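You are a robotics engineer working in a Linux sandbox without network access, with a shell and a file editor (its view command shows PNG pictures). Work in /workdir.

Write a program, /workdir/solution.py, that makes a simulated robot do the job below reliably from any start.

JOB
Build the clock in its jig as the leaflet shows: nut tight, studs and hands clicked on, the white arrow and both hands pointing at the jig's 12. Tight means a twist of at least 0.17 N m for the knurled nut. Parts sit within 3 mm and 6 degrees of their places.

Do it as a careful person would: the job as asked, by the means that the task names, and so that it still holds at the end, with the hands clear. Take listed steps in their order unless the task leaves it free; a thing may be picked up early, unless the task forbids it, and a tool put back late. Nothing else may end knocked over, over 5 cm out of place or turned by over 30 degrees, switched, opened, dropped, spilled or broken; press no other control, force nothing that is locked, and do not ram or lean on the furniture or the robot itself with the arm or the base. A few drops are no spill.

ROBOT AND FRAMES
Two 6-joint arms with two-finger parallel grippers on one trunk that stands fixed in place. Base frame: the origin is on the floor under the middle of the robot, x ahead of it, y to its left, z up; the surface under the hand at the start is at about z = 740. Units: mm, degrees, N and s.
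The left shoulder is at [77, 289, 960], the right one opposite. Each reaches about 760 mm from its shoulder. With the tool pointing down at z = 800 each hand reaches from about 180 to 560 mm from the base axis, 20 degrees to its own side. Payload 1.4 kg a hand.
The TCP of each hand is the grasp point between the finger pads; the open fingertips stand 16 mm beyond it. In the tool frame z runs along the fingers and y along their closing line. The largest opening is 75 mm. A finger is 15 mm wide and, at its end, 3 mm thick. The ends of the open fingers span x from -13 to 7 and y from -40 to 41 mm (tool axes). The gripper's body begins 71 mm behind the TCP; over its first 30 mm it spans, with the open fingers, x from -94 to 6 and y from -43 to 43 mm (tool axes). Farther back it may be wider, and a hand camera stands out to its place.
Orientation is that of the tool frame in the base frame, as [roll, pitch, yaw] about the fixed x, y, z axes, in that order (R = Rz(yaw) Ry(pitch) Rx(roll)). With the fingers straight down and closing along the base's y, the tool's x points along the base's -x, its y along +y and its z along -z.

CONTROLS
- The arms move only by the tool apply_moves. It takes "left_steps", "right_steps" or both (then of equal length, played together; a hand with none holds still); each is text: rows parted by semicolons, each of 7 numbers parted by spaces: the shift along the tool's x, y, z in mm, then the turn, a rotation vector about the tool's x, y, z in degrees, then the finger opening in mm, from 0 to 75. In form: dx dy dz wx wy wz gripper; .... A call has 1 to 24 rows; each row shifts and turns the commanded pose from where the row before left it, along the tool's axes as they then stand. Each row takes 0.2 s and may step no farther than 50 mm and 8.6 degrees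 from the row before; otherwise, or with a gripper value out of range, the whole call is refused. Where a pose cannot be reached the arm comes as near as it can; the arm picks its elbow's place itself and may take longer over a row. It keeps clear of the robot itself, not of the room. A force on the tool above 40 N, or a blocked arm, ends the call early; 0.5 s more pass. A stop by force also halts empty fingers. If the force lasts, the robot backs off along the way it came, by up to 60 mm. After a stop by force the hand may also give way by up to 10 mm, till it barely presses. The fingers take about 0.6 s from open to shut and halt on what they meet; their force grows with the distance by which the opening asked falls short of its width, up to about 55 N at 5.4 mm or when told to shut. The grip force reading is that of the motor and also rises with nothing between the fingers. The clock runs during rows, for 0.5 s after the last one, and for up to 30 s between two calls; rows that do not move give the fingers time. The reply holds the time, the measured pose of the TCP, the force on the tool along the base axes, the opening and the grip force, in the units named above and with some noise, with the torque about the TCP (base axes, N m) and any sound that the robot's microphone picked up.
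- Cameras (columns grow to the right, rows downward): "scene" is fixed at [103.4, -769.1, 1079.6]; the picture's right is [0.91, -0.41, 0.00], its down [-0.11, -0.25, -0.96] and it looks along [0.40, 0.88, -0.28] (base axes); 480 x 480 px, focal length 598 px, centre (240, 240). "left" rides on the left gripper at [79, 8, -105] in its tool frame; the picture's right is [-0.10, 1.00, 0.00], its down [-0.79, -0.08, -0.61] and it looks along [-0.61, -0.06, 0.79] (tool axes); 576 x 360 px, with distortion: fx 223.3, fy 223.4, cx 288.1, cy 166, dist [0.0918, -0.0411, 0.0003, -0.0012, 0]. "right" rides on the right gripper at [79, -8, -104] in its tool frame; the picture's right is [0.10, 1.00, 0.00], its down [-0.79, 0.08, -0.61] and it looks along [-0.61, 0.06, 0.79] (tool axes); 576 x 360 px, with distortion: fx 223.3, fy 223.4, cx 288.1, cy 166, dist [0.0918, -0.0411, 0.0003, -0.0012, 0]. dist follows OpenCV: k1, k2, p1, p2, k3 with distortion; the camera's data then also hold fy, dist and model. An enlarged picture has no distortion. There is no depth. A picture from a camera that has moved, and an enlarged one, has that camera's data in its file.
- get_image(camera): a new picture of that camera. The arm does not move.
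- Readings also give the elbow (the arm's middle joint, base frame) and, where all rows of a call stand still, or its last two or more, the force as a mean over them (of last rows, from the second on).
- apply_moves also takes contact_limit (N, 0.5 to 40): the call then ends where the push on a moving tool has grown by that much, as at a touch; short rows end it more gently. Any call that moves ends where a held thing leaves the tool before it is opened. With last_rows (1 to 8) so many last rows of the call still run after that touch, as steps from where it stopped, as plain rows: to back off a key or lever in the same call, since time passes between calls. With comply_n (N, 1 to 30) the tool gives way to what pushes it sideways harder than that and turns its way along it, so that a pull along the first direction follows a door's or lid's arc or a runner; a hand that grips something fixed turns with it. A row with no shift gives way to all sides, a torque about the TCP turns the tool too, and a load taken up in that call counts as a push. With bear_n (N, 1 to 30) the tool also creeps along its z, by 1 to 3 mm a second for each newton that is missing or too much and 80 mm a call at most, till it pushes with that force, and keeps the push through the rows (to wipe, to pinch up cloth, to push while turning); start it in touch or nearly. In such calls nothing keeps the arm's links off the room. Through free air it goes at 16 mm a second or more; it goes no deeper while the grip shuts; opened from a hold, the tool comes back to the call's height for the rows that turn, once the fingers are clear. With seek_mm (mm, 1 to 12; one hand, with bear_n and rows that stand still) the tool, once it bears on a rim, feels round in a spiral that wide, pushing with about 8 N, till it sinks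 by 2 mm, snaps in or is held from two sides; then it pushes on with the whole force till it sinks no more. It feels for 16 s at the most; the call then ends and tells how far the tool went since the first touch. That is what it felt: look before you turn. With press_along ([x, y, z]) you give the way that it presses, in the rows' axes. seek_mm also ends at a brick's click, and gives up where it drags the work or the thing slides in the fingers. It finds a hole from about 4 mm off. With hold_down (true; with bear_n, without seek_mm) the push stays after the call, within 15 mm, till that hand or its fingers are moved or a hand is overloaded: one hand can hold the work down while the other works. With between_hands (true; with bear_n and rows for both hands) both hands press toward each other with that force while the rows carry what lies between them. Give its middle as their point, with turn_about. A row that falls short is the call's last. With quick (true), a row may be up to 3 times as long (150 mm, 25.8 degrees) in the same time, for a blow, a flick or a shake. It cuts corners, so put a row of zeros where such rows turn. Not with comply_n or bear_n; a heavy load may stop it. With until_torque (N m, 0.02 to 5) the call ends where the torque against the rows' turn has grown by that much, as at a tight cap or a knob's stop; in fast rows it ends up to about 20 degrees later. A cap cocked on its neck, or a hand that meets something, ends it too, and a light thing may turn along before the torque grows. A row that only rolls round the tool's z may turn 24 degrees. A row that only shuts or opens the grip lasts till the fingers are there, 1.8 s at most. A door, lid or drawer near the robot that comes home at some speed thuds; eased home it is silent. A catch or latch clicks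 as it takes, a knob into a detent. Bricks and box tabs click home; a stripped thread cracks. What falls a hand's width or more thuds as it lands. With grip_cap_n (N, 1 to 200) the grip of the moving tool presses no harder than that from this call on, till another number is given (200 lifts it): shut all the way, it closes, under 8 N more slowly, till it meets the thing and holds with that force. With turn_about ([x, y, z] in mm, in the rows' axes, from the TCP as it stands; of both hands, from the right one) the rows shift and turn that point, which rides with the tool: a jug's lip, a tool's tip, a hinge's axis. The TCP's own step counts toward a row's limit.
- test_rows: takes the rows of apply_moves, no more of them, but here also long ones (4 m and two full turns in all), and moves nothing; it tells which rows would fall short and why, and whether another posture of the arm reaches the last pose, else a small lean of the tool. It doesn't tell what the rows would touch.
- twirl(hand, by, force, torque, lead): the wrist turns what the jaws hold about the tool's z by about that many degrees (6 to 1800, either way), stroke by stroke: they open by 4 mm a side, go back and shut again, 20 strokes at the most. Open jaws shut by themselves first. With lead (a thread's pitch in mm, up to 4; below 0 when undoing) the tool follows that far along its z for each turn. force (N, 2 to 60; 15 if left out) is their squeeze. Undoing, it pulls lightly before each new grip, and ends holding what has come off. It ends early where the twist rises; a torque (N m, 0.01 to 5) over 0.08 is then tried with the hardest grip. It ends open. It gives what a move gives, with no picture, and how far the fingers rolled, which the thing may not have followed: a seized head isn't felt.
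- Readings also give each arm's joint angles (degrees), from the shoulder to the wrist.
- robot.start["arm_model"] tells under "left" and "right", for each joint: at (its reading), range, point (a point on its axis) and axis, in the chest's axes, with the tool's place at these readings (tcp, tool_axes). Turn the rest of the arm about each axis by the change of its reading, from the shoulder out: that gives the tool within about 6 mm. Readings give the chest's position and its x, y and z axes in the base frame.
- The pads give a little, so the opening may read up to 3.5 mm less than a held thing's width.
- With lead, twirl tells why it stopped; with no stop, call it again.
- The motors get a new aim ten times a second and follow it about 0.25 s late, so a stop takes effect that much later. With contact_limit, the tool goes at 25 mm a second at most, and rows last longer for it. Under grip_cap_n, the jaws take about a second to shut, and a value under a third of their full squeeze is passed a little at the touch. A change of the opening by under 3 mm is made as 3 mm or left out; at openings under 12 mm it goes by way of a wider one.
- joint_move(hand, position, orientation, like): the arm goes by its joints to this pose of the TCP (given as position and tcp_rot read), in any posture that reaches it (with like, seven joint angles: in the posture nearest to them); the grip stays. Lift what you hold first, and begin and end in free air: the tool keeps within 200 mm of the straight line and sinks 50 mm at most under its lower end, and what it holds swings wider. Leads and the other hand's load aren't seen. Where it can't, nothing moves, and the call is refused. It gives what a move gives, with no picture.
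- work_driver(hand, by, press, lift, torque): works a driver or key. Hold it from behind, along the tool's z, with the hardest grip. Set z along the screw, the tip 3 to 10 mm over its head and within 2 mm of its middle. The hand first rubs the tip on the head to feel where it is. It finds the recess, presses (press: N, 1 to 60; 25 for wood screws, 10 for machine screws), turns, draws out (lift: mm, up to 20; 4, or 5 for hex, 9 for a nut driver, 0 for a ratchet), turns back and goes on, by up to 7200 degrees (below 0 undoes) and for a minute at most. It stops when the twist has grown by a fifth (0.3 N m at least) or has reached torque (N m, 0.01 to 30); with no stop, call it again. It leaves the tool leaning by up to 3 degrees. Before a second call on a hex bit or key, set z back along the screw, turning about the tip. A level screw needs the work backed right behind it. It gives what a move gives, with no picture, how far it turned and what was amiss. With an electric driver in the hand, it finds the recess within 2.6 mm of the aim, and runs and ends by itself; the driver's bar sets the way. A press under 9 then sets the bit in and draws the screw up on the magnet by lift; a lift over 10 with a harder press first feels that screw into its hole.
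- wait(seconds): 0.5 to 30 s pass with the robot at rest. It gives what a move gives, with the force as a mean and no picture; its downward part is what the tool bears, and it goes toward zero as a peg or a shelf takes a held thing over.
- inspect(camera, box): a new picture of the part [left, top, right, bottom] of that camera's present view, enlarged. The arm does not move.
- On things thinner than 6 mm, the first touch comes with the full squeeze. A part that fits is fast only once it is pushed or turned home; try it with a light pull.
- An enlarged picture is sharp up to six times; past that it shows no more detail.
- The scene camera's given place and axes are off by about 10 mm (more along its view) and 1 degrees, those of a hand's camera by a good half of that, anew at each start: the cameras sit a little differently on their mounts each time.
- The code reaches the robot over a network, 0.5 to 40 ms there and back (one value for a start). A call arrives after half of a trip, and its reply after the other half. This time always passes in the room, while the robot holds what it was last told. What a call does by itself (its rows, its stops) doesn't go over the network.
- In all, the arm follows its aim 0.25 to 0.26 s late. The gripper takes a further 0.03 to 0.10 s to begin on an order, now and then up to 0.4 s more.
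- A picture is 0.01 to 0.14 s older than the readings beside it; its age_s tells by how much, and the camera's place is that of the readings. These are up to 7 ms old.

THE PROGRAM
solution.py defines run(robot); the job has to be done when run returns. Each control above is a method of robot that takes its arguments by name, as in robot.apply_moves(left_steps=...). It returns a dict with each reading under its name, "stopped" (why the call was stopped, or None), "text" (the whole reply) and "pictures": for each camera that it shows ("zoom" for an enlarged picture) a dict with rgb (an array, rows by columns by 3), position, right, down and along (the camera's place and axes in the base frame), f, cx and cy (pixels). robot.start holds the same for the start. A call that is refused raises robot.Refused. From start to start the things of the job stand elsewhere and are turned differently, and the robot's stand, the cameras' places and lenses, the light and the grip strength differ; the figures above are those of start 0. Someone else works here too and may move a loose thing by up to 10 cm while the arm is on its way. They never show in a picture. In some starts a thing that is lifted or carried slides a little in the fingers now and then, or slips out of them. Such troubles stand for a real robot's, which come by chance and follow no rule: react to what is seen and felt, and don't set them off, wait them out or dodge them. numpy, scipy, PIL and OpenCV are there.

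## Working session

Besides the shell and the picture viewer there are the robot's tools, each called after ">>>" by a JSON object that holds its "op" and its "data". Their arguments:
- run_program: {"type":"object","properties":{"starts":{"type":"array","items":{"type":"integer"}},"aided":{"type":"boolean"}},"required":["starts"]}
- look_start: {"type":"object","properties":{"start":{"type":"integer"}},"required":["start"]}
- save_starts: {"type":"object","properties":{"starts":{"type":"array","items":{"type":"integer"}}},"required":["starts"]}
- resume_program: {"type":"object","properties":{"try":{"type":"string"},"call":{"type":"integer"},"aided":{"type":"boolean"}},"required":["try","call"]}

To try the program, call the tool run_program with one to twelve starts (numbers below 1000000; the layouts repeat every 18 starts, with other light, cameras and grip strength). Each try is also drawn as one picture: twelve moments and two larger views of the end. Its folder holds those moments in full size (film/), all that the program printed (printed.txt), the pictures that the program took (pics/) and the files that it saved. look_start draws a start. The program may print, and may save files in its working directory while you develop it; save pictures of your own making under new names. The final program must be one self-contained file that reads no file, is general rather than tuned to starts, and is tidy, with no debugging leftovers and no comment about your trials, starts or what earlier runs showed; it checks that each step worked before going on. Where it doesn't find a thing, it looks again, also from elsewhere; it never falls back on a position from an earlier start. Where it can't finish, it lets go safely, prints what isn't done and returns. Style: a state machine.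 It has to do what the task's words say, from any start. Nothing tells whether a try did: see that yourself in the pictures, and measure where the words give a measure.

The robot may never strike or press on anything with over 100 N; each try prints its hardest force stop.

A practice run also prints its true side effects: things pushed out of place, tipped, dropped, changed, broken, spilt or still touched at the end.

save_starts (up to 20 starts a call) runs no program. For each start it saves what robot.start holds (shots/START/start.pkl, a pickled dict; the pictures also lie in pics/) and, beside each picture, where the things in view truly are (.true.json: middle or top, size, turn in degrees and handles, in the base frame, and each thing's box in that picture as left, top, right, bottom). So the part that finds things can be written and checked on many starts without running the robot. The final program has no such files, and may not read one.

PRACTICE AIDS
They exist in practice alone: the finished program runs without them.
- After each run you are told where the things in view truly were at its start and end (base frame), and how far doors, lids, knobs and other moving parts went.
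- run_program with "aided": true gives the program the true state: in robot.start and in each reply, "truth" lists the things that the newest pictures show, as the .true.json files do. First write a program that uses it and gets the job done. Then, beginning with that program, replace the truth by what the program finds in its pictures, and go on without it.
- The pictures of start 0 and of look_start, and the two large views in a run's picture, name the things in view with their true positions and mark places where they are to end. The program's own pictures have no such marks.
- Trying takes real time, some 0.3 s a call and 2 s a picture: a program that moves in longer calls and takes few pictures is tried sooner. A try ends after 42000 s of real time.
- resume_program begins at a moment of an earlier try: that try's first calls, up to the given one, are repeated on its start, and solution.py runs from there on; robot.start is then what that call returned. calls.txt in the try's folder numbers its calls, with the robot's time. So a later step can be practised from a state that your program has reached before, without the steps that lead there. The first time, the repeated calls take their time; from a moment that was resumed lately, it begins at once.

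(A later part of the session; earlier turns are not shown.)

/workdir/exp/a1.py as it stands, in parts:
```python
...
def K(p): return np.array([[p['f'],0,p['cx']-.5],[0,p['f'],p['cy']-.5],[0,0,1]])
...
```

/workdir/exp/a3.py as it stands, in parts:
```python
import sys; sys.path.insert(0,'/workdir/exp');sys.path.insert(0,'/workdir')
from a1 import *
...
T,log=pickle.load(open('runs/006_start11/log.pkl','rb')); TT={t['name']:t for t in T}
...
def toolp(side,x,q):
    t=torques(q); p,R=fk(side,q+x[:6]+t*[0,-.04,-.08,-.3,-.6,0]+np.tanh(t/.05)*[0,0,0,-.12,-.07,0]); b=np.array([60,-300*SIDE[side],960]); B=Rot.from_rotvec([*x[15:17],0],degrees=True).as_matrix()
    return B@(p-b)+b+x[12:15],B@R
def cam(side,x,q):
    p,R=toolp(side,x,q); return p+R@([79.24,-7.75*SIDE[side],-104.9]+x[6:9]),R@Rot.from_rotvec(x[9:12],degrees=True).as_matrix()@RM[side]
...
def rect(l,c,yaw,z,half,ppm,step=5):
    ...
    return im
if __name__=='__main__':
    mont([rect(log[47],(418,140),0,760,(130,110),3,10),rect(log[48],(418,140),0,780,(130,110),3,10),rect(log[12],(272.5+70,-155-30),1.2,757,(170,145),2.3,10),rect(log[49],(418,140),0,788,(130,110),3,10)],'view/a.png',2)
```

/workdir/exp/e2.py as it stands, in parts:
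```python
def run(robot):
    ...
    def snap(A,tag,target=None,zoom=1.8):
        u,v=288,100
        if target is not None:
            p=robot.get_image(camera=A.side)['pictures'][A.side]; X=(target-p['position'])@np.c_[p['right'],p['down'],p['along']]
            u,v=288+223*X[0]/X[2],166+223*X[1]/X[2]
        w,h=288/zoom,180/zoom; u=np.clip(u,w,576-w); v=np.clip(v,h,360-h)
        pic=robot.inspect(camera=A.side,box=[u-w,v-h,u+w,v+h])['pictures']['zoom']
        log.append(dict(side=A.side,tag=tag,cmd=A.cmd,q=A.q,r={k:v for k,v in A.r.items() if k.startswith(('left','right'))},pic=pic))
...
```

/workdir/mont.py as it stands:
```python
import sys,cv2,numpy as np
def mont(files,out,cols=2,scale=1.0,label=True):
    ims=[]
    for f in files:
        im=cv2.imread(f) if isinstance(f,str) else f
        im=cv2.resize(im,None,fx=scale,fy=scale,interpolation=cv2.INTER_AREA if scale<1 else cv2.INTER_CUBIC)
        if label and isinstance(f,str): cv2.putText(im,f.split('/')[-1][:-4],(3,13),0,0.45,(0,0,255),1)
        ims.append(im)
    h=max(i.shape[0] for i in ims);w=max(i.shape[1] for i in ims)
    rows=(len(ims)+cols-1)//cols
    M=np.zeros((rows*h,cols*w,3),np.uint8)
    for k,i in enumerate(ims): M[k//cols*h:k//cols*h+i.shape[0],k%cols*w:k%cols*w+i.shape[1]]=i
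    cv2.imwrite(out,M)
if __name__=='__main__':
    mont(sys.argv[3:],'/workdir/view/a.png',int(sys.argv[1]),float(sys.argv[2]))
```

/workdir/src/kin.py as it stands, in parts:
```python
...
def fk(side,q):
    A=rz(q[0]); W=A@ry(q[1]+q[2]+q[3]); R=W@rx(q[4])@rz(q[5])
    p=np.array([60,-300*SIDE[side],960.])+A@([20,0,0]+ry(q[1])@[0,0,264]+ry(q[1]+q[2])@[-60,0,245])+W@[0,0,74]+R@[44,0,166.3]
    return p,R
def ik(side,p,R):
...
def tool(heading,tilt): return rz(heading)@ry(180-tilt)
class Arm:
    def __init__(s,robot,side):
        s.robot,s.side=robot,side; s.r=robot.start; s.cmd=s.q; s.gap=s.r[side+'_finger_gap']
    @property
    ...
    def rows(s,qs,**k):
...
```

View /workdir/view/a.png

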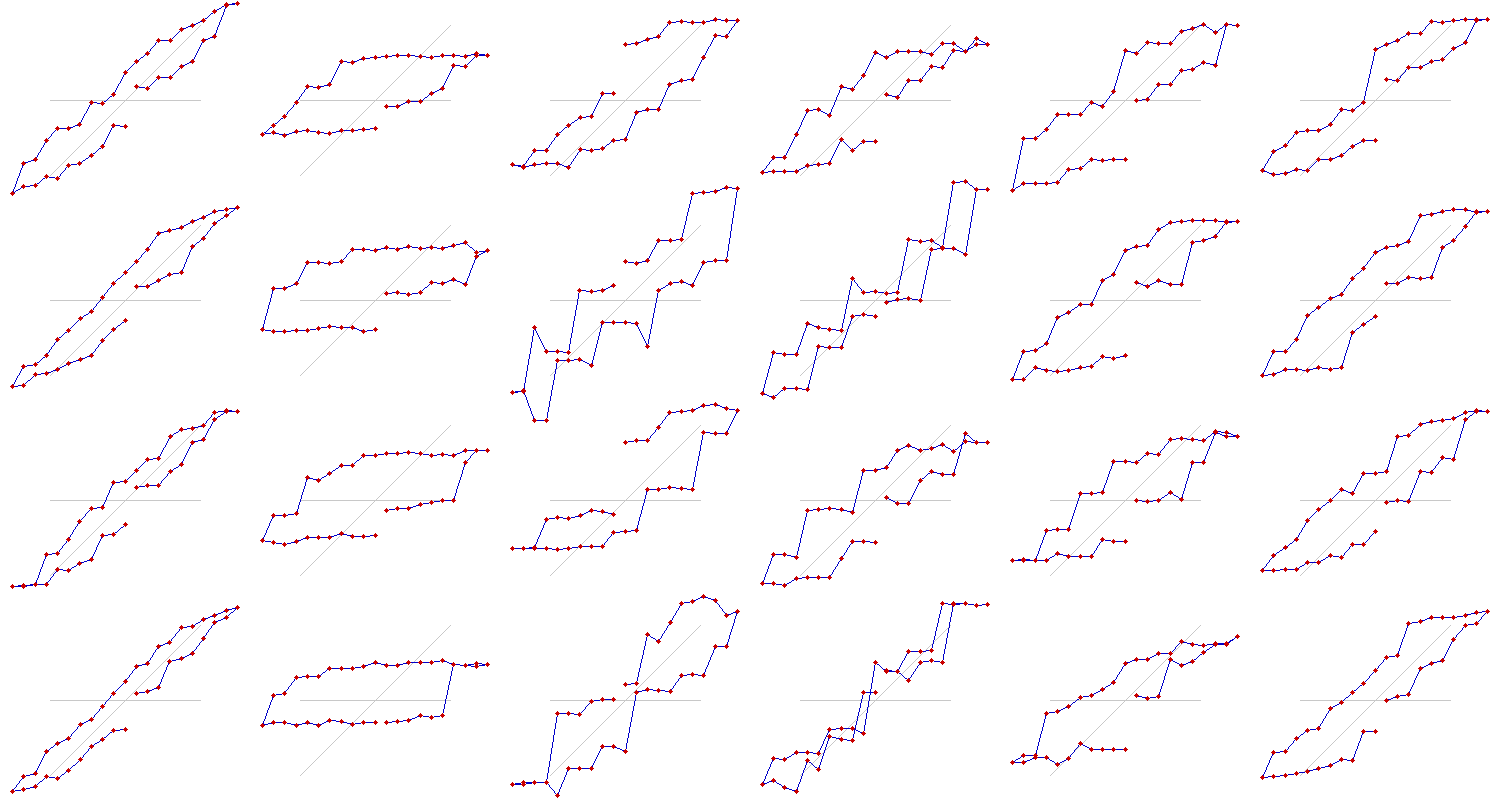

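```bash
cd /workdir
cat > src/geo.py <<'E'
"""Builds the poured clock in its jig with two soft arms and their hand cameras.

Lengths are in mm, angles in degrees, forces in N. A pose is a 4 x 4 matrix in the base frame.
"""
import itertools

import cv2
import numpy as np
from scipy.optimize import least_squares
from scipy.spatial import ConvexHull
from scipy.spatial.transform import Rotation


class Trouble(Exception):
    """A step did not work; the state machine looks again and retries it."""


# ---------------------------------------------------------------- geometry

UP = np.array([0.0, 0.0, 1.0])


def shift(x=0.0, y=0.0, z=0.0):
    pose = np.eye(4)
    pose[:3, 3] = x, y, z
    return pose


def _turn(angle, i, j):
    pose = np.eye(4)
    angle = np.radians(angle)
    pose[i, i] = pose[j, j] = np.cos(angle)
    pose[j, i] = np.sin(angle)
    pose[i, j] = -pose[j, i]
    return pose


def rx(angle):
    return _turn(angle, 1, 2)


def ry(angle):
    return _turn(angle, 2, 0)


def rz(angle):
    return _turn(angle, 0, 1)


def inverse(pose):
    out = np.eye(4)
    out[:3, :3] = pose[:3, :3].T
    out[:3, 3] = -pose[:3, 3] @ pose[:3, :3]
    return out


def apply(pose, points):
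    return np.asarray(points, float) @ pose[:3, :3].T + pose[:3, 3]


def from_step(step):
    """The pose that shifts by step[:3] and turns by the rotation vector step[3:]."""
    pose = shift(*step[:3])
    pose[:3, :3] = cv2.Rodrigues(np.radians(np.asarray(step[3:], float)))[0]
    return pose


def to_step(pose):
    return np.r_[pose[:3, 3], np.degrees(cv2.Rodrigues(pose[:3, :3])[0][:, 0])]


def unit(vectors):
    vectors = np.asarray(vectors, float)
    return vectors / (np.linalg.norm(vectors, axis=-1, keepdims=True) + 1e-12)


def wrap(angle, period=360.0):
    return (angle + period / 2) % period - period / 2


def bearing(vector):
    return np.degrees(np.arctan2(vector[1], vector[0]))


def yaw_of(pose):
    return bearing(pose[:, 0])


def lean_of(pose):
    return np.degrees(np.arccos(np.clip(pose[2, 2], -1, 1)))


def at(pose):
    return pose[:3, 3].copy()


def apart(a, b):
    """Level distance between two points."""
    return np.hypot(a[0] - b[0], a[1] - b[1])


def raised(pose, height):
    return shift(z=height) @ pose
E
cat > src/solid.py <<'E'


# ---------------------------------------------------------------- shapes

def circle(radius, z, x=0.0, y=0.0, corners=40):
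    angles = np.linspace(0, 2 * np.pi, corners, endpoint=False)
    return np.c_[x + radius * np.cos(angles), y + radius * np.sin(angles), np.full(corners, z)]


def polygon(corners, z):
    return np.c_[np.array(corners, float), np.full(len(corners), z)]


class Solid:
    """A convex body between two matching loops of corners, both counter-clockwise."""

    def __init__(self, lower, upper, smooth=False):
        self.lower, self.upper, self.smooth = lower, upper, smooth
        self.corners = np.vstack([lower, upper])
        self.planes = np.unique(ConvexHull(self.corners).equations.round(6), axis=0)

    def edges(self):
        """Each edge as: its ends, the normals of its two faces, whether it shows only in outline."""
        ahead = np.roll(self.lower, -1, axis=0), np.roll(self.upper, -1, axis=0)
        sides = unit(np.cross(ahead[0] - self.lower, self.upper - self.lower))
        for i, side in enumerate(sides):
            yield self.lower[i], ahead[0][i], side, -UP, False
            yield self.upper[i], ahead[1][i], side, UP, False
            yield self.lower[i], self.upper[i], side, sides[i - 1], self.smooth

    def hides(self, points, eye):
        start = points @ self.planes[:, :3].T + self.planes[:, 3] + 0.02
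        slope = (eye - points) @ self.planes[:, :3].T
        cut = -start / np.where(slope == 0, 1e-9, slope)
        enters = np.where(slope < 0, cut, 0).max(axis=1)
        return enters < np.where(slope >= 0, cut, 1).min(axis=1)

    def distance(self, points):
        """A lower bound of each point's distance; below zero inside."""
        return (points @ self.planes[:, :3].T + self.planes[:, 3]).max(axis=1)


def cylinder(radius, foot, top, x=0.0, y=0.0, corners=40):
    return Solid(circle(radius, foot, x, y, corners), circle(radius, top, x, y, corners), True)


def prism(corners, foot, top):
    return Solid(polygon(corners, foot), polygon(corners, top))


def oblong(x0, x1, y0, y1):
    (x0, x1), (y0, y1) = sorted((x0, x1)), sorted((y0, y1))
    return [(x0, y0), (x1, y0), (x1, y1), (x0, y1)]


def block(x0, x1, y0, y1, foot, top):
    return prism(oblong(x0, x1, y0, y1), foot, top)


class Shape:
    """Solids, with level marks (holes, print) on their tops, sampled along their edges."""

    def __init__(self, solids, marks=(), spacing=1.0):
        self.solids = solids
        self.corners = np.vstack([solid.corners for solid in solids] + list(marks))
        edges = [edge for solid in solids for edge in solid.edges()]
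        for loop in marks:
            edges += [(a, b, UP, UP, False) for a, b in zip(loop, np.roll(loop, -1, axis=0))]
        samples = []
        for a, b, first, second, smooth in edges:
            count = max(1, round(np.linalg.norm(b - a) / spacing))
            samples += [[*(a + (b - a) * (i + 0.5) / count), *unit(b - a), *first, *second, smooth]
                        for i in range(count)]
        self.samples = np.array(samples)

    def outline(self, eye):
        """The edge points that show from the eye, and their directions."""
        points, along, first, second, smooth = np.split(self.samples, [3, 6, 9, 12], axis=1)
        faces = [(normal * (eye - points)).sum(axis=1) > 0 for normal in (first, second)]
        shows = (faces[0] != faces[1]) | (faces[0] & (smooth[:, 0] == 0))
        points, along = points[shows], along[shows]
        shows = ~self.hides(points, eye)
        return points[shows], along[shows]

    def hides(self, points, eye):
        hidden = np.zeros(len(points), bool)
        for solid in self.solids:
            hidden |= solid.hides(points, eye)
        return hidden

    def distance(self, points):
        return np.min([solid.distance(points) for solid in self.solids], axis=0)
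E
cat > exp/a5.py <<'E'
import sys; sys.path.insert(0,'/workdir/exp');sys.path.insert(0,'/workdir')
import a3, pickle
from mont import mont
exec(open('src/geo.py').read()+open('src/solid.py').read())
np.set_printoptions(precision=2,suppress=True,linewidth=200)
class V:
    def __init__(s,l):
        p,R=a3.cam(l['side'],a3.X[l['side']],l['q']); s.T=shift(*p); s.T[:3,:3]=R; s.K=a3.K(l['pic']); s.rgb=l['pic']['rgb']
        s.lab=cv2.GaussianBlur(cv2.cvtColor(s.rgb.astype(np.float32)/255,cv2.COLOR_RGB2Lab),(0,0),.8)
    def proj(s,P):
        X=apply(inverse(s.T),P); return ((X/X[...,2:])@s.K.T)[...,:2]
    def cont(s,sh,T):
        P,D=sh.outline(apply(inverse(T),at(s.T))); u=s.proj(apply(T,P)); t=unit(s.proj(apply(T,P+.1*D))-u); return P,u,t[:,::-1]*[1,-1]
    def edges(s,u,n,L):
        o=np.arange(-L-1,L+1.1,.5); xy=(u[:,None]+o[None,:,None]*n[:,None]).astype(np.float32)
        pr=cv2.remap(s.lab,xy[...,0],xy[...,1],cv2.INTER_CUBIC); g=np.linalg.norm(pr[:,2:]-pr[:,:-2],axis=2); o=o[2:-2]
        c=g[:,1:-1]; pk=(c>=g[:,:-2])&(c>g[:,2:]); w=pk*c/(c+4)*np.exp(-(o/L)**2); j=w.argmax(1); i=np.arange(len(u))
        a,b,d=g[i,j],g[i,j+1],g[i,j+2]; ins=(u>3).all(1)&(u<[572,354]).all(1)
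        return o[j]+.25*np.clip((a-d)/(a-2*b+d-1e-9),-1,1),pk[i,j]*b/(b+4)*ins
    def draw(s,sh,T,up=1):
        im=cv2.resize(s.rgb[:,:,::-1],None,fx=up,fy=up,interpolation=cv2.INTER_CUBIC)
        for u in s.cont(sh,T)[1]:
            x,y=np.round((u+.5)*up-.5).astype(int)
            if 0<=x<im.shape[1] and 0<=y<im.shape[0]: im[y,x]=(255,0,255)
        return im
def measure(name,make,d0,T0,views,free=(1,1,0,0,0,1),Ls=(10,8,6,4,3,3,2,2),search=25):
    d=np.array(d0,float); Ts=[]
    for v in views:
        gx,gy=[cv2.Sobel(v.lab,-1,*k)/8 for k in((1,0),(0,1))]; best=(0,)
        sh=make(*d)
        for yaw in (range(-12,13,2) if free[5] else [0]):
            P,u,n=v.cont(sh,T0@rz(yaw)); P=P[::3];n=n[::3]
            for dx in np.arange(-4,4.1,.33):
                for dy in np.arange(-4,4.1,.33):
                    T=shift(dx,dy)@T0@rz(yaw); x,y=np.clip(v.proj(apply(T,P)).round().astype(int),0,[575,357]).T
                    g=np.linalg.norm(gx[y,x]*n[:,:1]+gy[y,x]*n[:,1:],axis=1); sc=(g/(g+3)).mean()
                    if sc>best[0]: best=(sc,T)
        Ts.append(best[1])
    from scipy.spatial import cKDTree
    for L in Ls:
        A=[];b=[]; sh=make(*d); shs=[make(*(d+.02*e)) for e in np.eye(len(d))]
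        for k,(v,T) in enumerate(zip(views,Ts)):
            P,u,n=v.cont(sh,T); o,w=v.edges(u,n,L); w=w/(1+(o/(L/3))**2); J=np.zeros((len(P),len(d)+6*len(views)))
            for j,s2 in enumerate(shs):
                P2=s2.samples[:,:3]; P2=P2[cKDTree(P2).query(P)[1]]; J[:,j]=np.clip(((v.proj(apply(T,P2))-u)*n).sum(1)/.02,-12,12)
            for j in range(6): J[:,len(d)+6*k+j]=free[j]*((v.proj(apply(T@from_step(np.eye(6)[j]*.05),P))-u)*n).sum(1)/.05
            A.append(J*w[:,None]);b.append(o*w)
        A=np.vstack(A);b=np.concatenate(b); x=np.linalg.solve(A.T@A+np.eye(A.shape[1])*.3,A.T@b); d+=x[:len(d)]
        Ts=[T@from_step(x[len(d)+6*k:][:6]*free) for k,T in enumerate(Ts)]
    import inspect
    print(name,{k:round(float(x),2) for k,x in zip(inspect.signature(make).parameters,d)},[to_step(T)[[0,1,2,5]] for T in Ts[:2]])
    return [v.draw(make(*d),T) for v,T in zip(views,Ts)]
Vs=lambda a,b:[V(l) for l in a3.log[a:b]]
if __name__=='__main__':
    ims=[]
    ims+=measure('washer',lambda r,h:Shape([cylinder(r,0,2)],[circle(h,2)]),[12,4.4],shift(248,-278,757),Vs(26,28),(1,1,0,0,0,0))[:1]
    ims+=measure('gasket',lambda r,h,t:Shape([cylinder(r,4-t,4)],[circle(h,4)]),[14,4.4,4],shift(313,-276,757),Vs(28,30),(1,1,0,0,0,0))[1:]
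    ims+=measure('nut',lambda r,h,t:Shape([cylinder(r,10-t,10)],[circle(h,10)]),[10.7,4.3,10],shift(415,-147,749),Vs(34,36),(1,1,0,0,0,0))[:1]
    hand=lambda r,h,t,w0,xm,wm,L,z0,z1:Shape([cylinder(r,0,t),prism([(5,-w0),(xm,-wm),(L,0),(xm,wm),(5,w0)],z0,z1)],[circle(h,t,corners=20)])
    R=shift(272.5,-155,757)@rz(1.2)
    ims+=measure('hour',hand,[8,3,8,4,32,6.5,52,2,4],R@shift(103,-75),Vs(30,34))[2:]
    ims+=measure('minute',hand,[8,2,8,3,48,4.5,76,2,4],R@shift(103,-127),Vs(30,34))[1:3]
    ims+=measure('mov',lambda a,t,r1,z1,r2,z2,r3,z3,hw,hl,hz:Shape([block(-a,a,-a,a,0,t),cylinder(r1,t,z1),cylinder(r2,z1,z2,corners=20),cylinder(r3,z2,z3,corners=16),block(a,hl,-hw,hw,hz-1,hz)]),[28,16,4,40,2.7,48,1.7,56,9,44,2],shift(440,-55,749)@rz(81)@shift(-8),Vs(36,40))[:3]
    for i,c,r in((40,(272,-133),6),(41,(317,-176),6),(43,(273,-177),8),(44,(318,-220),6)):
        ims+=measure('stud',lambda r,t:Shape([cylinder(r,0,t)]),[r,10],shift(*c,757),Vs(i,i+1),(1,1,0,0,0,0),Ls=(5,4,3,2))[:i==43]
    for i,c,y in((42,(290,-27),146),(45,(274,19),-139)):
        for yy in (y,y+180): ims+=measure('lying',lambda r,t,p,l:Shape([cylinder(r,0,t),cylinder(p,-l,0,corners=20)]),[6,10,2.5,5],shift(*c,746)@rz(yy)@rx(90)@shift(z=-2.5),Vs(i,i+1),(1,0,1,0,1,0),Ls=(5,4,3,2))
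    mont(ims,'view/a.png',3,.9)
    def jig(p,r,t,i,o,h,s,g,b0,b1,bw,bt):
        return Shape([block(-110,130,-100,100,-20,0),block(-o,-i,-o,o,0,h),block(b0,b1,-bw,bw,0,bt)]+[cylinder(r,0,t,a*p,b*p,24) for a in(1,-1) for b in(1,-1)]+[block(a*s,a*i,b*i,b*o,0,h) for a in(1,-1) for b in(1,-1)]+[block(i,o,b*g,b*o,0,h) for b in(1,-1)],spacing=3)
    ims=measure('jig',jig,[61,9,20,29,37,8,17,12,109,130,14,28],shift(408,140,760),Vs(47,57),(1,1,.1,.1,.1,1),Ls=(5,4,3,3,2,2))
    def tray(x0,x1,y0,y1,rx_,ry_,h):
        return Shape([block(x0,x1,y0,y1,-17,-8),block(-rx_,rx_,-ry_,ry_,-8,0)]+[block(x-20,x+20,-129,-115,-8,0) for x in(-27,38)]+[block(92,114,y-11,y+11,-8,0) for y in(-74,-126)]+[block(x-4,x+4,y-12,y+12,-8,0) for x,y in((139,-74),(143,-126))],[circle(h,0,x,y,12) for x in(-44,0,44) for y in(-66,-22,22,66) if x<0 or y>60],spacing=3)
    ims=[ims[0],ims[2],ims[7]]+measure('tray',tray,[-72,228,-155,100,60,84,2.8],R,Vs(12,26),(1,1,.1,.1,.1,1),Ls=(8,6,5,4,3,3,2,2))[:6]
    mont(ims,'view/b.png',3,.9)
E
time python3 exp/a5.py
```

```text
left 0.3063193930428838 [-1.06  0.42 -0.05  3.28 -3.11  2.11 -2.6  -1.55  3.84  0.06 -0.69  0.1  14.42 -3.9  -0.28 -0.27 -0.79 -0.01  0.    0.03]
right 0.46128923497178675 [ 0.11  1.35 -0.11 -0.23  0.61  1.82  0.21 -2.78 -2.93 -0.74 -0.27  0.14 -0.14  0.21 -0.48  0.24 -1.59  0.   -0.   -0.01]
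washer {'r': 11.83, 'h': 4.22} [array([ 247.2 , -277.19,  757.  ,    0.  ]), array([ 248.52, -276.21,  757.  ,    0.  ])]
gasket {'r': 14.05, 'h': 4.38, 't': 3.74} [array([ 313.29, -275.61,  757.  ,    0.  ]), array([ 313.16, -276.35,  757.  ,    0.  ])]
nut {'r': 10.55, 'h': 4.35, 't': 10.53} [array([ 414.93, -146.72,  749.  ,    0.  ]), array([ 414.87, -147.05,  749.  ,    0.  ])]
hour {'r': 7.56, 'h': 2.95, 't': 7.54, 'w0': 3.91, 'xm': 29.81, 'wm': 6.53, 'L': 50.02, 'z0': -0.11, 'z1': 2.61} [array([ 376.66, -229.7 ,  757.  ,    1.23]), array([ 376.46, -230.07,  757.  ,    1.3 ])]
minute {'r': 7.55, 'h': 1.82, 't': 7.7, 'w0': 4.06, 'xm': 43.07, 'wm': 4.54, 'L': 72.73, 'z0': 2.15, 'z1': 2.31} [array([ 377.77, -282.76,  757.  ,    1.24]), array([ 377.31, -283.14,  757.  ,    1.25])]
mov {'a': 27.56, 't': 14.89, 'r1': 3.96, 'z1': 38.97, 'r2': 2.79, 'z2': 47.68, 'r3': 1.54, 'z3': 54.9, 'hw': 8.39, 'hl': 44.15, 'hz': 1.81} [array([438.96, -64.55, 749.  ,  81.71]), array([439.88, -63.55, 749.  ,  81.5 ])]
stud {'r': 5.98, 't': 9.68} [array([ 271.16, -133.08,  757.  ,    0.  ])]
stud {'r': 5.93, 't': 8.9} [array([ 316.64, -176.46,  757.  ,    0.  ])]
stud {'r': 8.06, 't': 8.92} [array([ 273.61, -177.73,  757.  ,    0.  ])]
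stud {'r': 5.99, 't': 9.13} [array([ 317.18, -219.28,  757.  ,    0.  ])]
lying {'r': 5.99, 't': 9.69, 'p': 2.56, 'l': 5.32} [array([289.43, -28.55, 746.  , 109.09])]
lying {'r': 6.0, 't': 10.33, 'p': 2.4, 'l': 4.83} [array([294.27, -20.83, 746.  , -25.13])]
lying {'r': 6.07, 't': 9.7, 'p': 2.51, 'l': 4.99} [array([ 274.19,   13.5 ,  746.  , -103.74])]
lying {'r': 6.05, 't': 10.06, 'p': 2.4, 'l': 4.93} [array([268.67,  19.93, 746.  ,  32.08])]
jig {'p': 60.75, 'r': 8.88, 't': 19.95, 'i': 29.15, 'o': 36.68, 'h': 8.89, 's': 16.58, 'g': 11.54, 'b0': 107.76, 'b1': 129.1, 'bw': 13.84, 'bt': 26.55} [array([408.45, 138.89, 760.4 ,  -0.51]), array([407.26, 139.53, 759.88,  -0.44])]
tray {'x0': -71.38, 'x1': 228.23, 'y0': -160.58, 'y1': 97.72, 'rx_': 59.99, 'ry_': 83.97, 'h': 2.91} [array([ 271.84, -154.8 ,  757.17,    1.27]), array([ 271.85, -155.32,  757.6 ,    1.4 ])]
real	0m40.441s
user	0m43.867s
sys	0m0.390s
```

View /workdir/view/a.png

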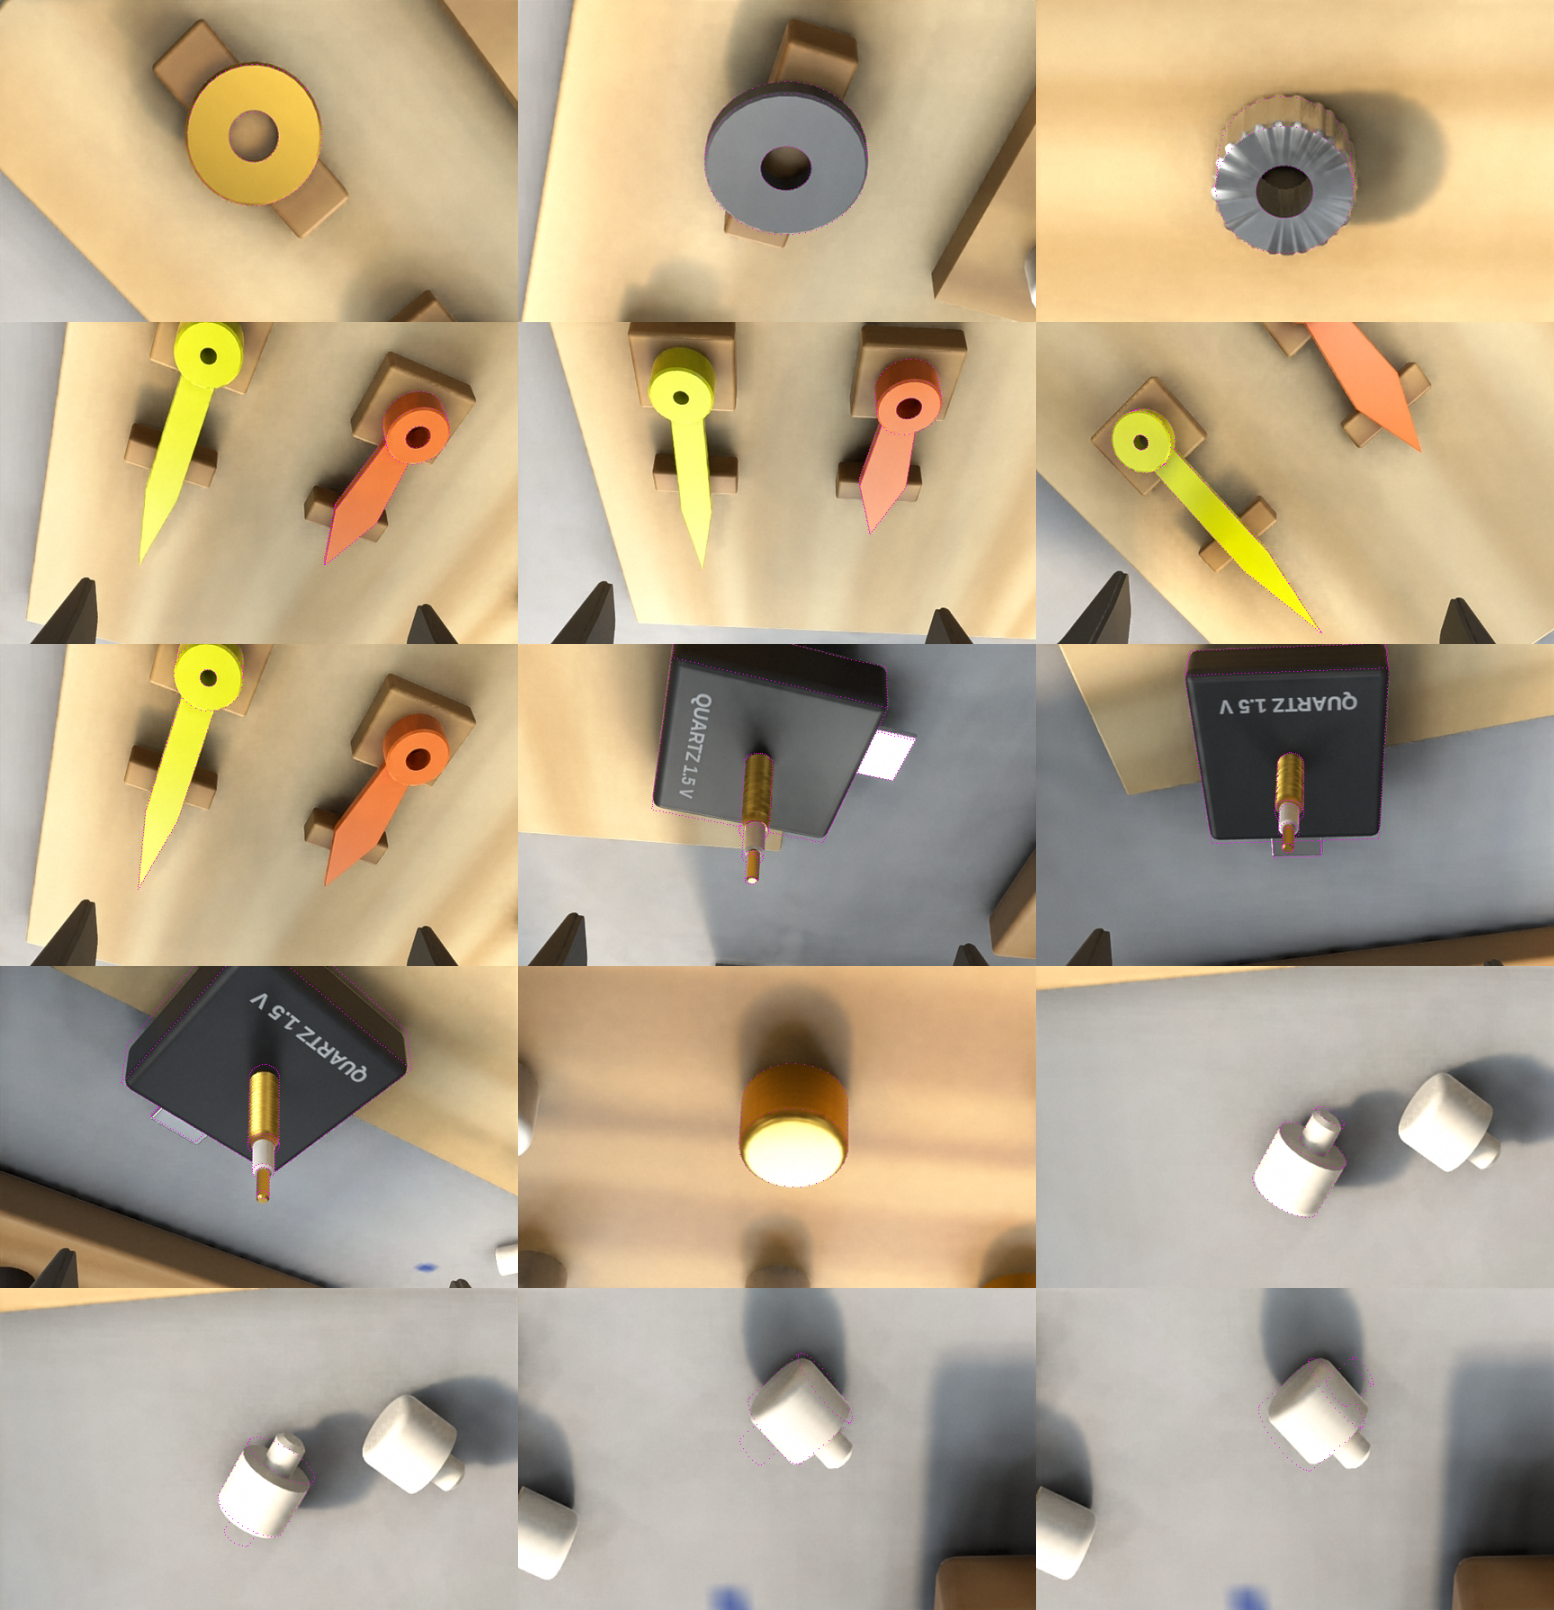

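View /workdir/view/b.png

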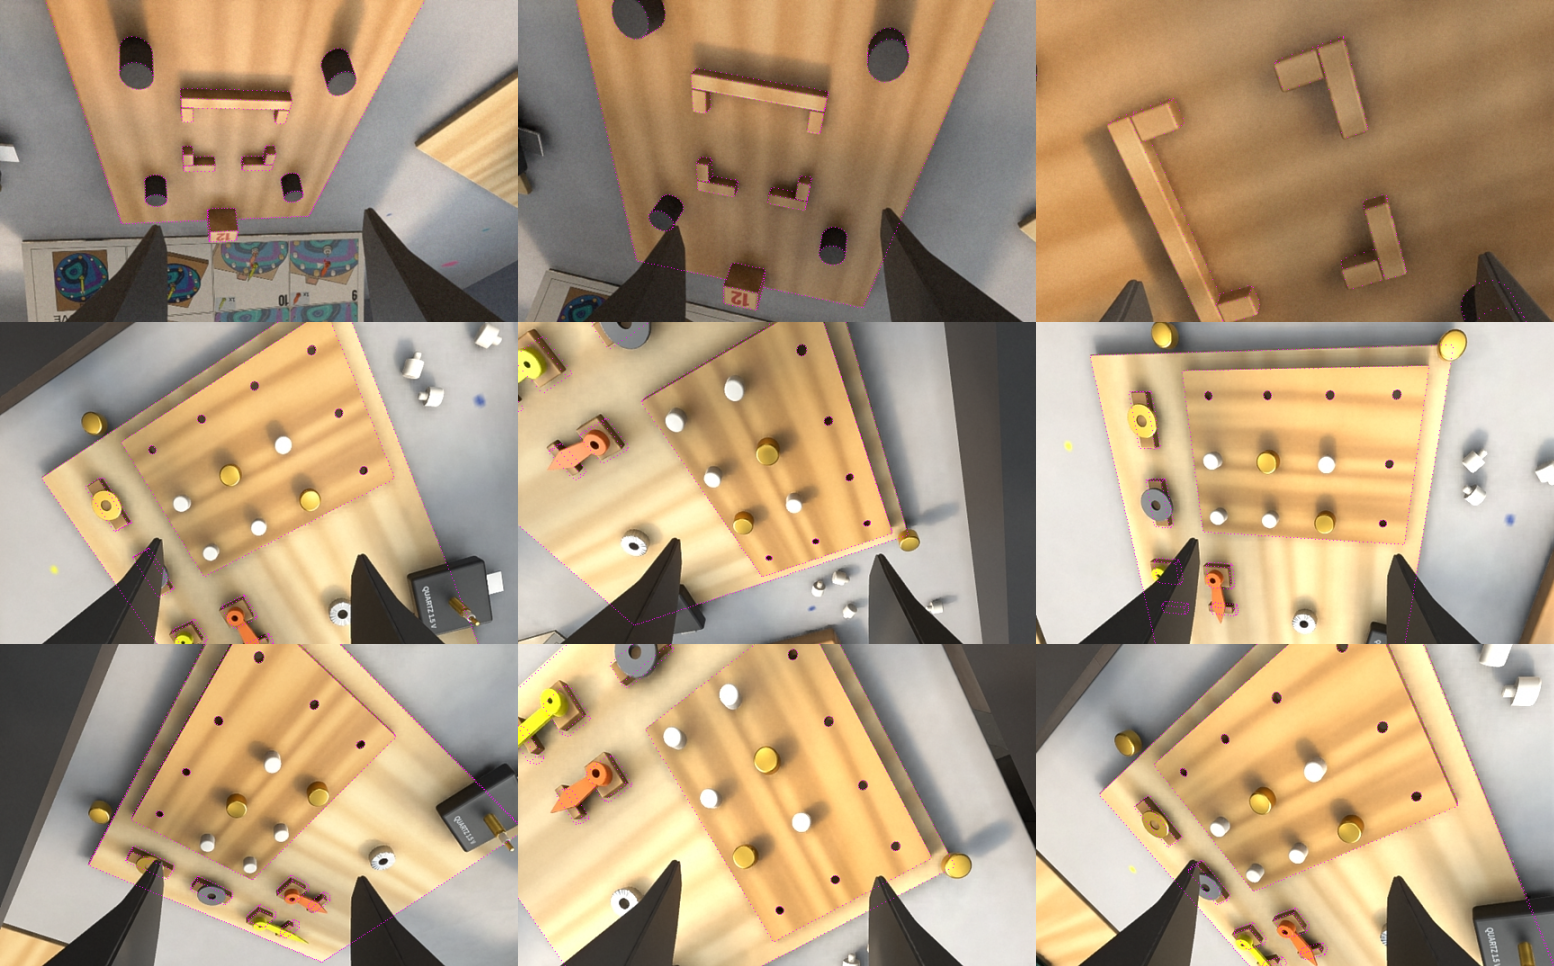

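```bash
cd /workdir; cat > exp/a6.py <<'E'
import sys; sys.path.insert(0,'/workdir/exp');sys.path.insert(0,'/workdir')
from a3 import *
ims=[]
def tl(l,side,q,o,ax,half,ppm,step):
    p,R=toolp(side,X[side],q); c=p+R@o; A=R@np.array(ax,float).T
    return rect(l,c,A,c[2],half,ppm,step)
XZ=[[1,0,0],[0,0,1],[0,-1,0]];YZ=[[0,1,0],[0,0,1],[1,0,0]]
for l in log[57:]: l['pic']['rgb']=(255*(l['pic']['rgb']/255)**.55).astype(np.uint8)
print([(l['side'],l['r'][l['side']+'_finger_gap']) for l in log[57:69]])
ims.append(tl(log[69],'left',log[69]['ql'],[-20,-17,-20],XZ,(45,45),5.5,5))
ims.append(tl(log[70],'left',log[70]['ql'],[0,0,-100],XZ,(125,125),2,10))
ims.append(tl(log[71],'left',log[71]['ql'],[-20,0,-40],YZ,(62,62),4,5))
ims.append(tl(log[62],'left',log[62]['q'],[7,0,0],YZ,(30,30),8,5))
ims.append(tl(log[64],'right',log[64]['q'],[7,0,0],YZ,(30,30),8,5))
ims.append(tl(log[57],'left',log[57]['q'],[0,-37.5,0],XZ,(30,30),8,5))
mont(ims,'view/a.png',3)
mont([rect(log[0],np.array([369,503])+rz(-3)[:2,:2]@[45,0],-3,785,(60,15),8,5),rect(log[3],np.array([369,503])+rz(-3)[:2,:2]@[45,0],-3,785,(60,15),8,5)],'view/b.png',1)
# leaflet and table from the scene pictures, in jig-independent tray coordinates
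import json
ims=[]
for s in (3,9,10,12,5,17):
    d=pickle.load(open(f'shots/{s}/start.pkl','rb')); p=d['pictures']['scene']
    gx,gy=np.meshgrid(np.arange(100,1000,3.5),np.arange(800,-600,-3.5)); P=np.stack([gx,gy,0*gx+740],-1); Xc=(P-p['position'])@np.c_[p['right'],p['down'],p['along']]
    uv=((Xc/Xc[...,2:])@K(p).T).astype(np.float32); im=cv2.remap(p['rgb'][:,:,::-1].copy(),uv[...,0],uv[...,1],1)
    for x in range(200,1000,100): cv2.line(im,(int((x-100)/3.5),0),(int((x-100)/3.5),999),(0,0,255),1); cv2.putText(im,str(x//100),(int((x-100)/3.5),10),0,.4,(0,255,255))
    ims.append(im)
mont(ims,'view/c.png',6)
a=cv2.imread('view/b.png');b=cv2.imread('view/c.png'); mont([a,b],'view/b.png',1)
E
python3 exp/a6.py
```

```text
left 0.3063193930428838 [-1.06  0.42 -0.05  3.28 -3.11  2.11 -2.6  -1.55  3.84  0.06 -0.69  0.1  14.42 -3.9  -0.28 -0.27 -0.79 -0.01  0.    0.03]
right 0.46128923497178675 [ 0.11  1.35 -0.11 -0.23  0.61  1.82  0.21 -2.78 -2.93 -0.74 -0.27  0.14 -0.14  0.21 -0.48  0.24 -1.59  0.   -0.   -0.01]
[('left', 74.9), ('left', 74.9), ('right', 74.9), ('right', 74.9), ('left', 30.4), ('left', 30.4), ('right', 29.7), ('right', 29.7), ('left', 0.0), ('left', 0.0), ('right', 0.0), ('right', 0.0)]
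```

View /workdir/view/a.png

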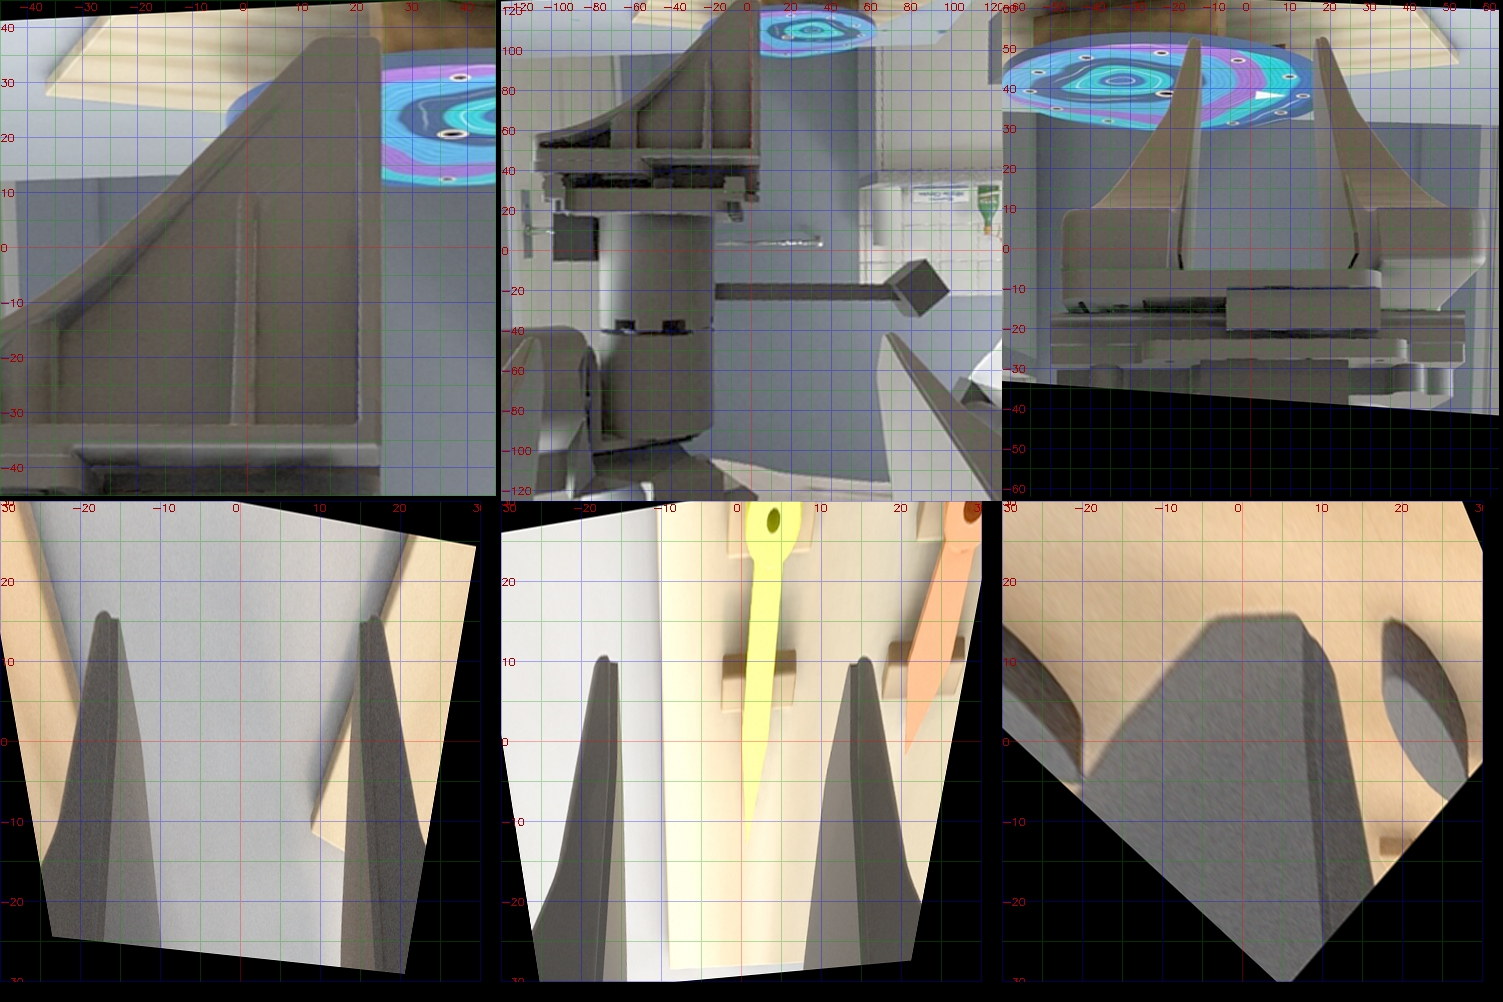

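View /workdir/view/b.png

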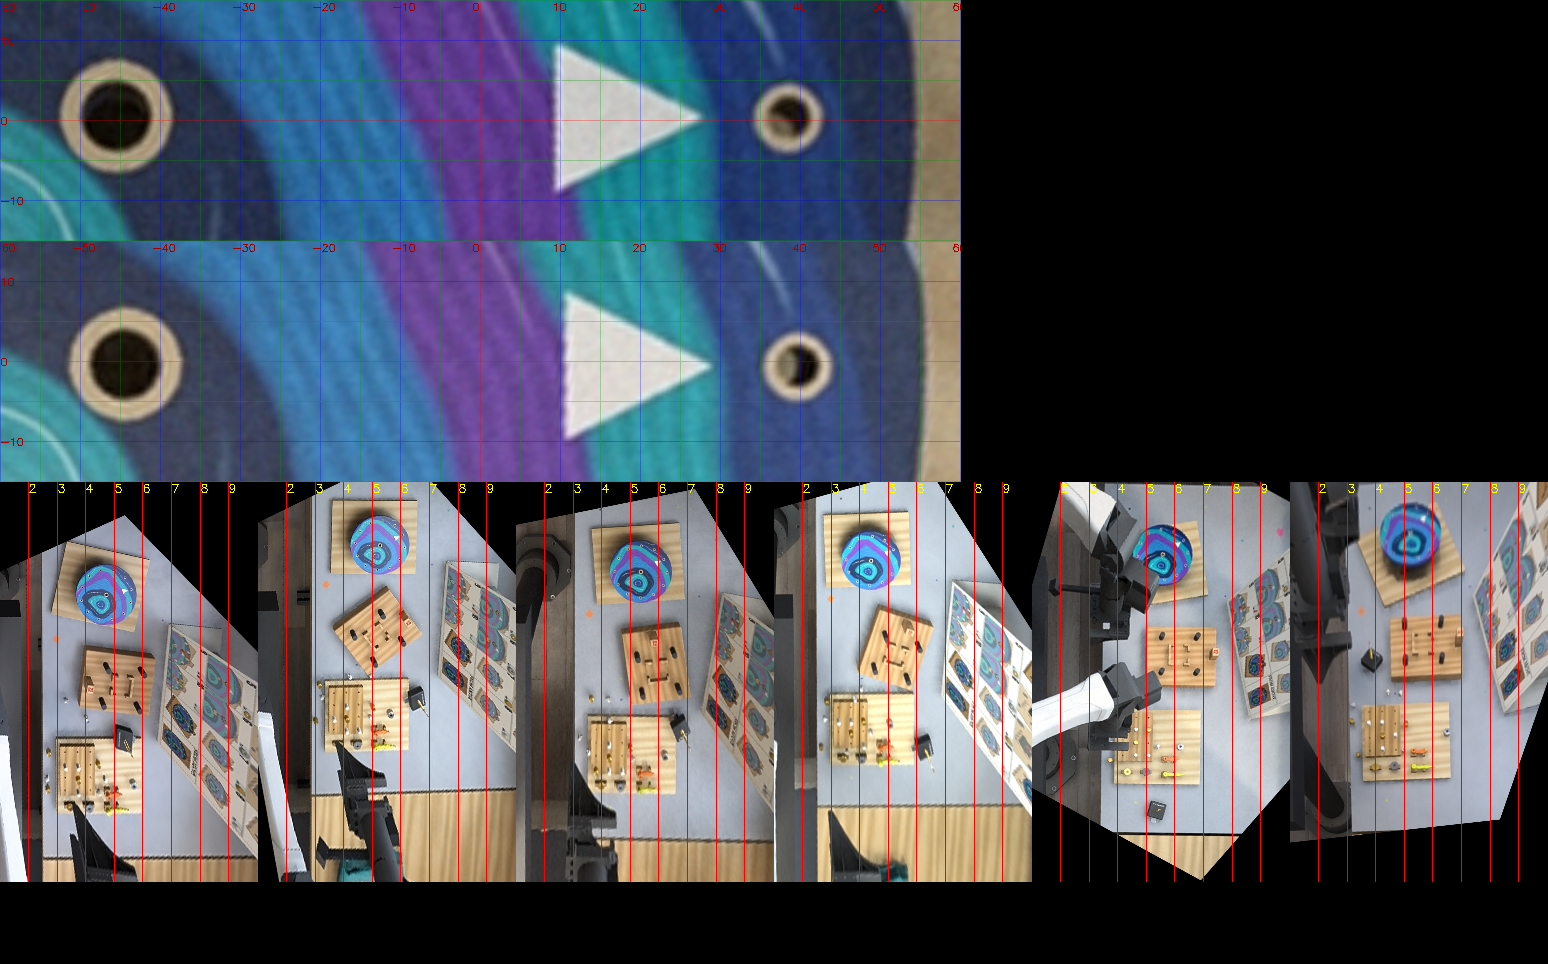

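```bash
cd /workdir
cat > exp/e4.py <<'E'
def run(robot):
    A=Arm(robot,'right'); log=[]
    def rec(tag): log.append(dict(tag=tag,cmd=A.cmd.copy(),q=A.q,r={k:v for k,v in A.r.items() if k.startswith('right') or k in('t','stopped')}))
    q0=ik('right',np.array([520,-400,830.]),tool(-12,15)); p,R=fk('right',q0)
    A.r=robot.joint_move(hand='right',position=list(p),orientation=list(Rot.from_matrix(R).as_euler('xyz',degrees=True))); A.cmd=q0; print(A.r['t'],A.q-q0,A.r['stopped'])
    for j in range(5):
        e=np.eye(6)[j]; A.rows([q0-2.5*e,q0-2.5*e,q0-1.2*e,q0])
        for k in range(20): A.rows([q0+e*k*.05]); rec(('j',j))
    for j in (0,3):
        e=np.eye(6)[j]; A.rows([q0-2.5*e,q0-2.5*e,q0-1.2*e,q0])
        for k in range(20):
            q=q0+e*k*.05; p,R=fk('right',q); A.rows([ik('right',p,R@rz(.6)),q]); rec(('x',j))
    for j in (0,3):
        e=np.eye(6)[j]; A.rows([q0-2.5*e,q0-2.5*e,q0-1.2*e,q0])
        for k in range(20):
            q=q0+e*k*.05; A.rows([q-e*(.5,1.2)[j>0],q]); rec(('b',j))
    pickle.dump(log,open('log.pkl','wb'))
E
cat src/kin.py exp/e4.py > solution.py
```

```text
(no output)
```

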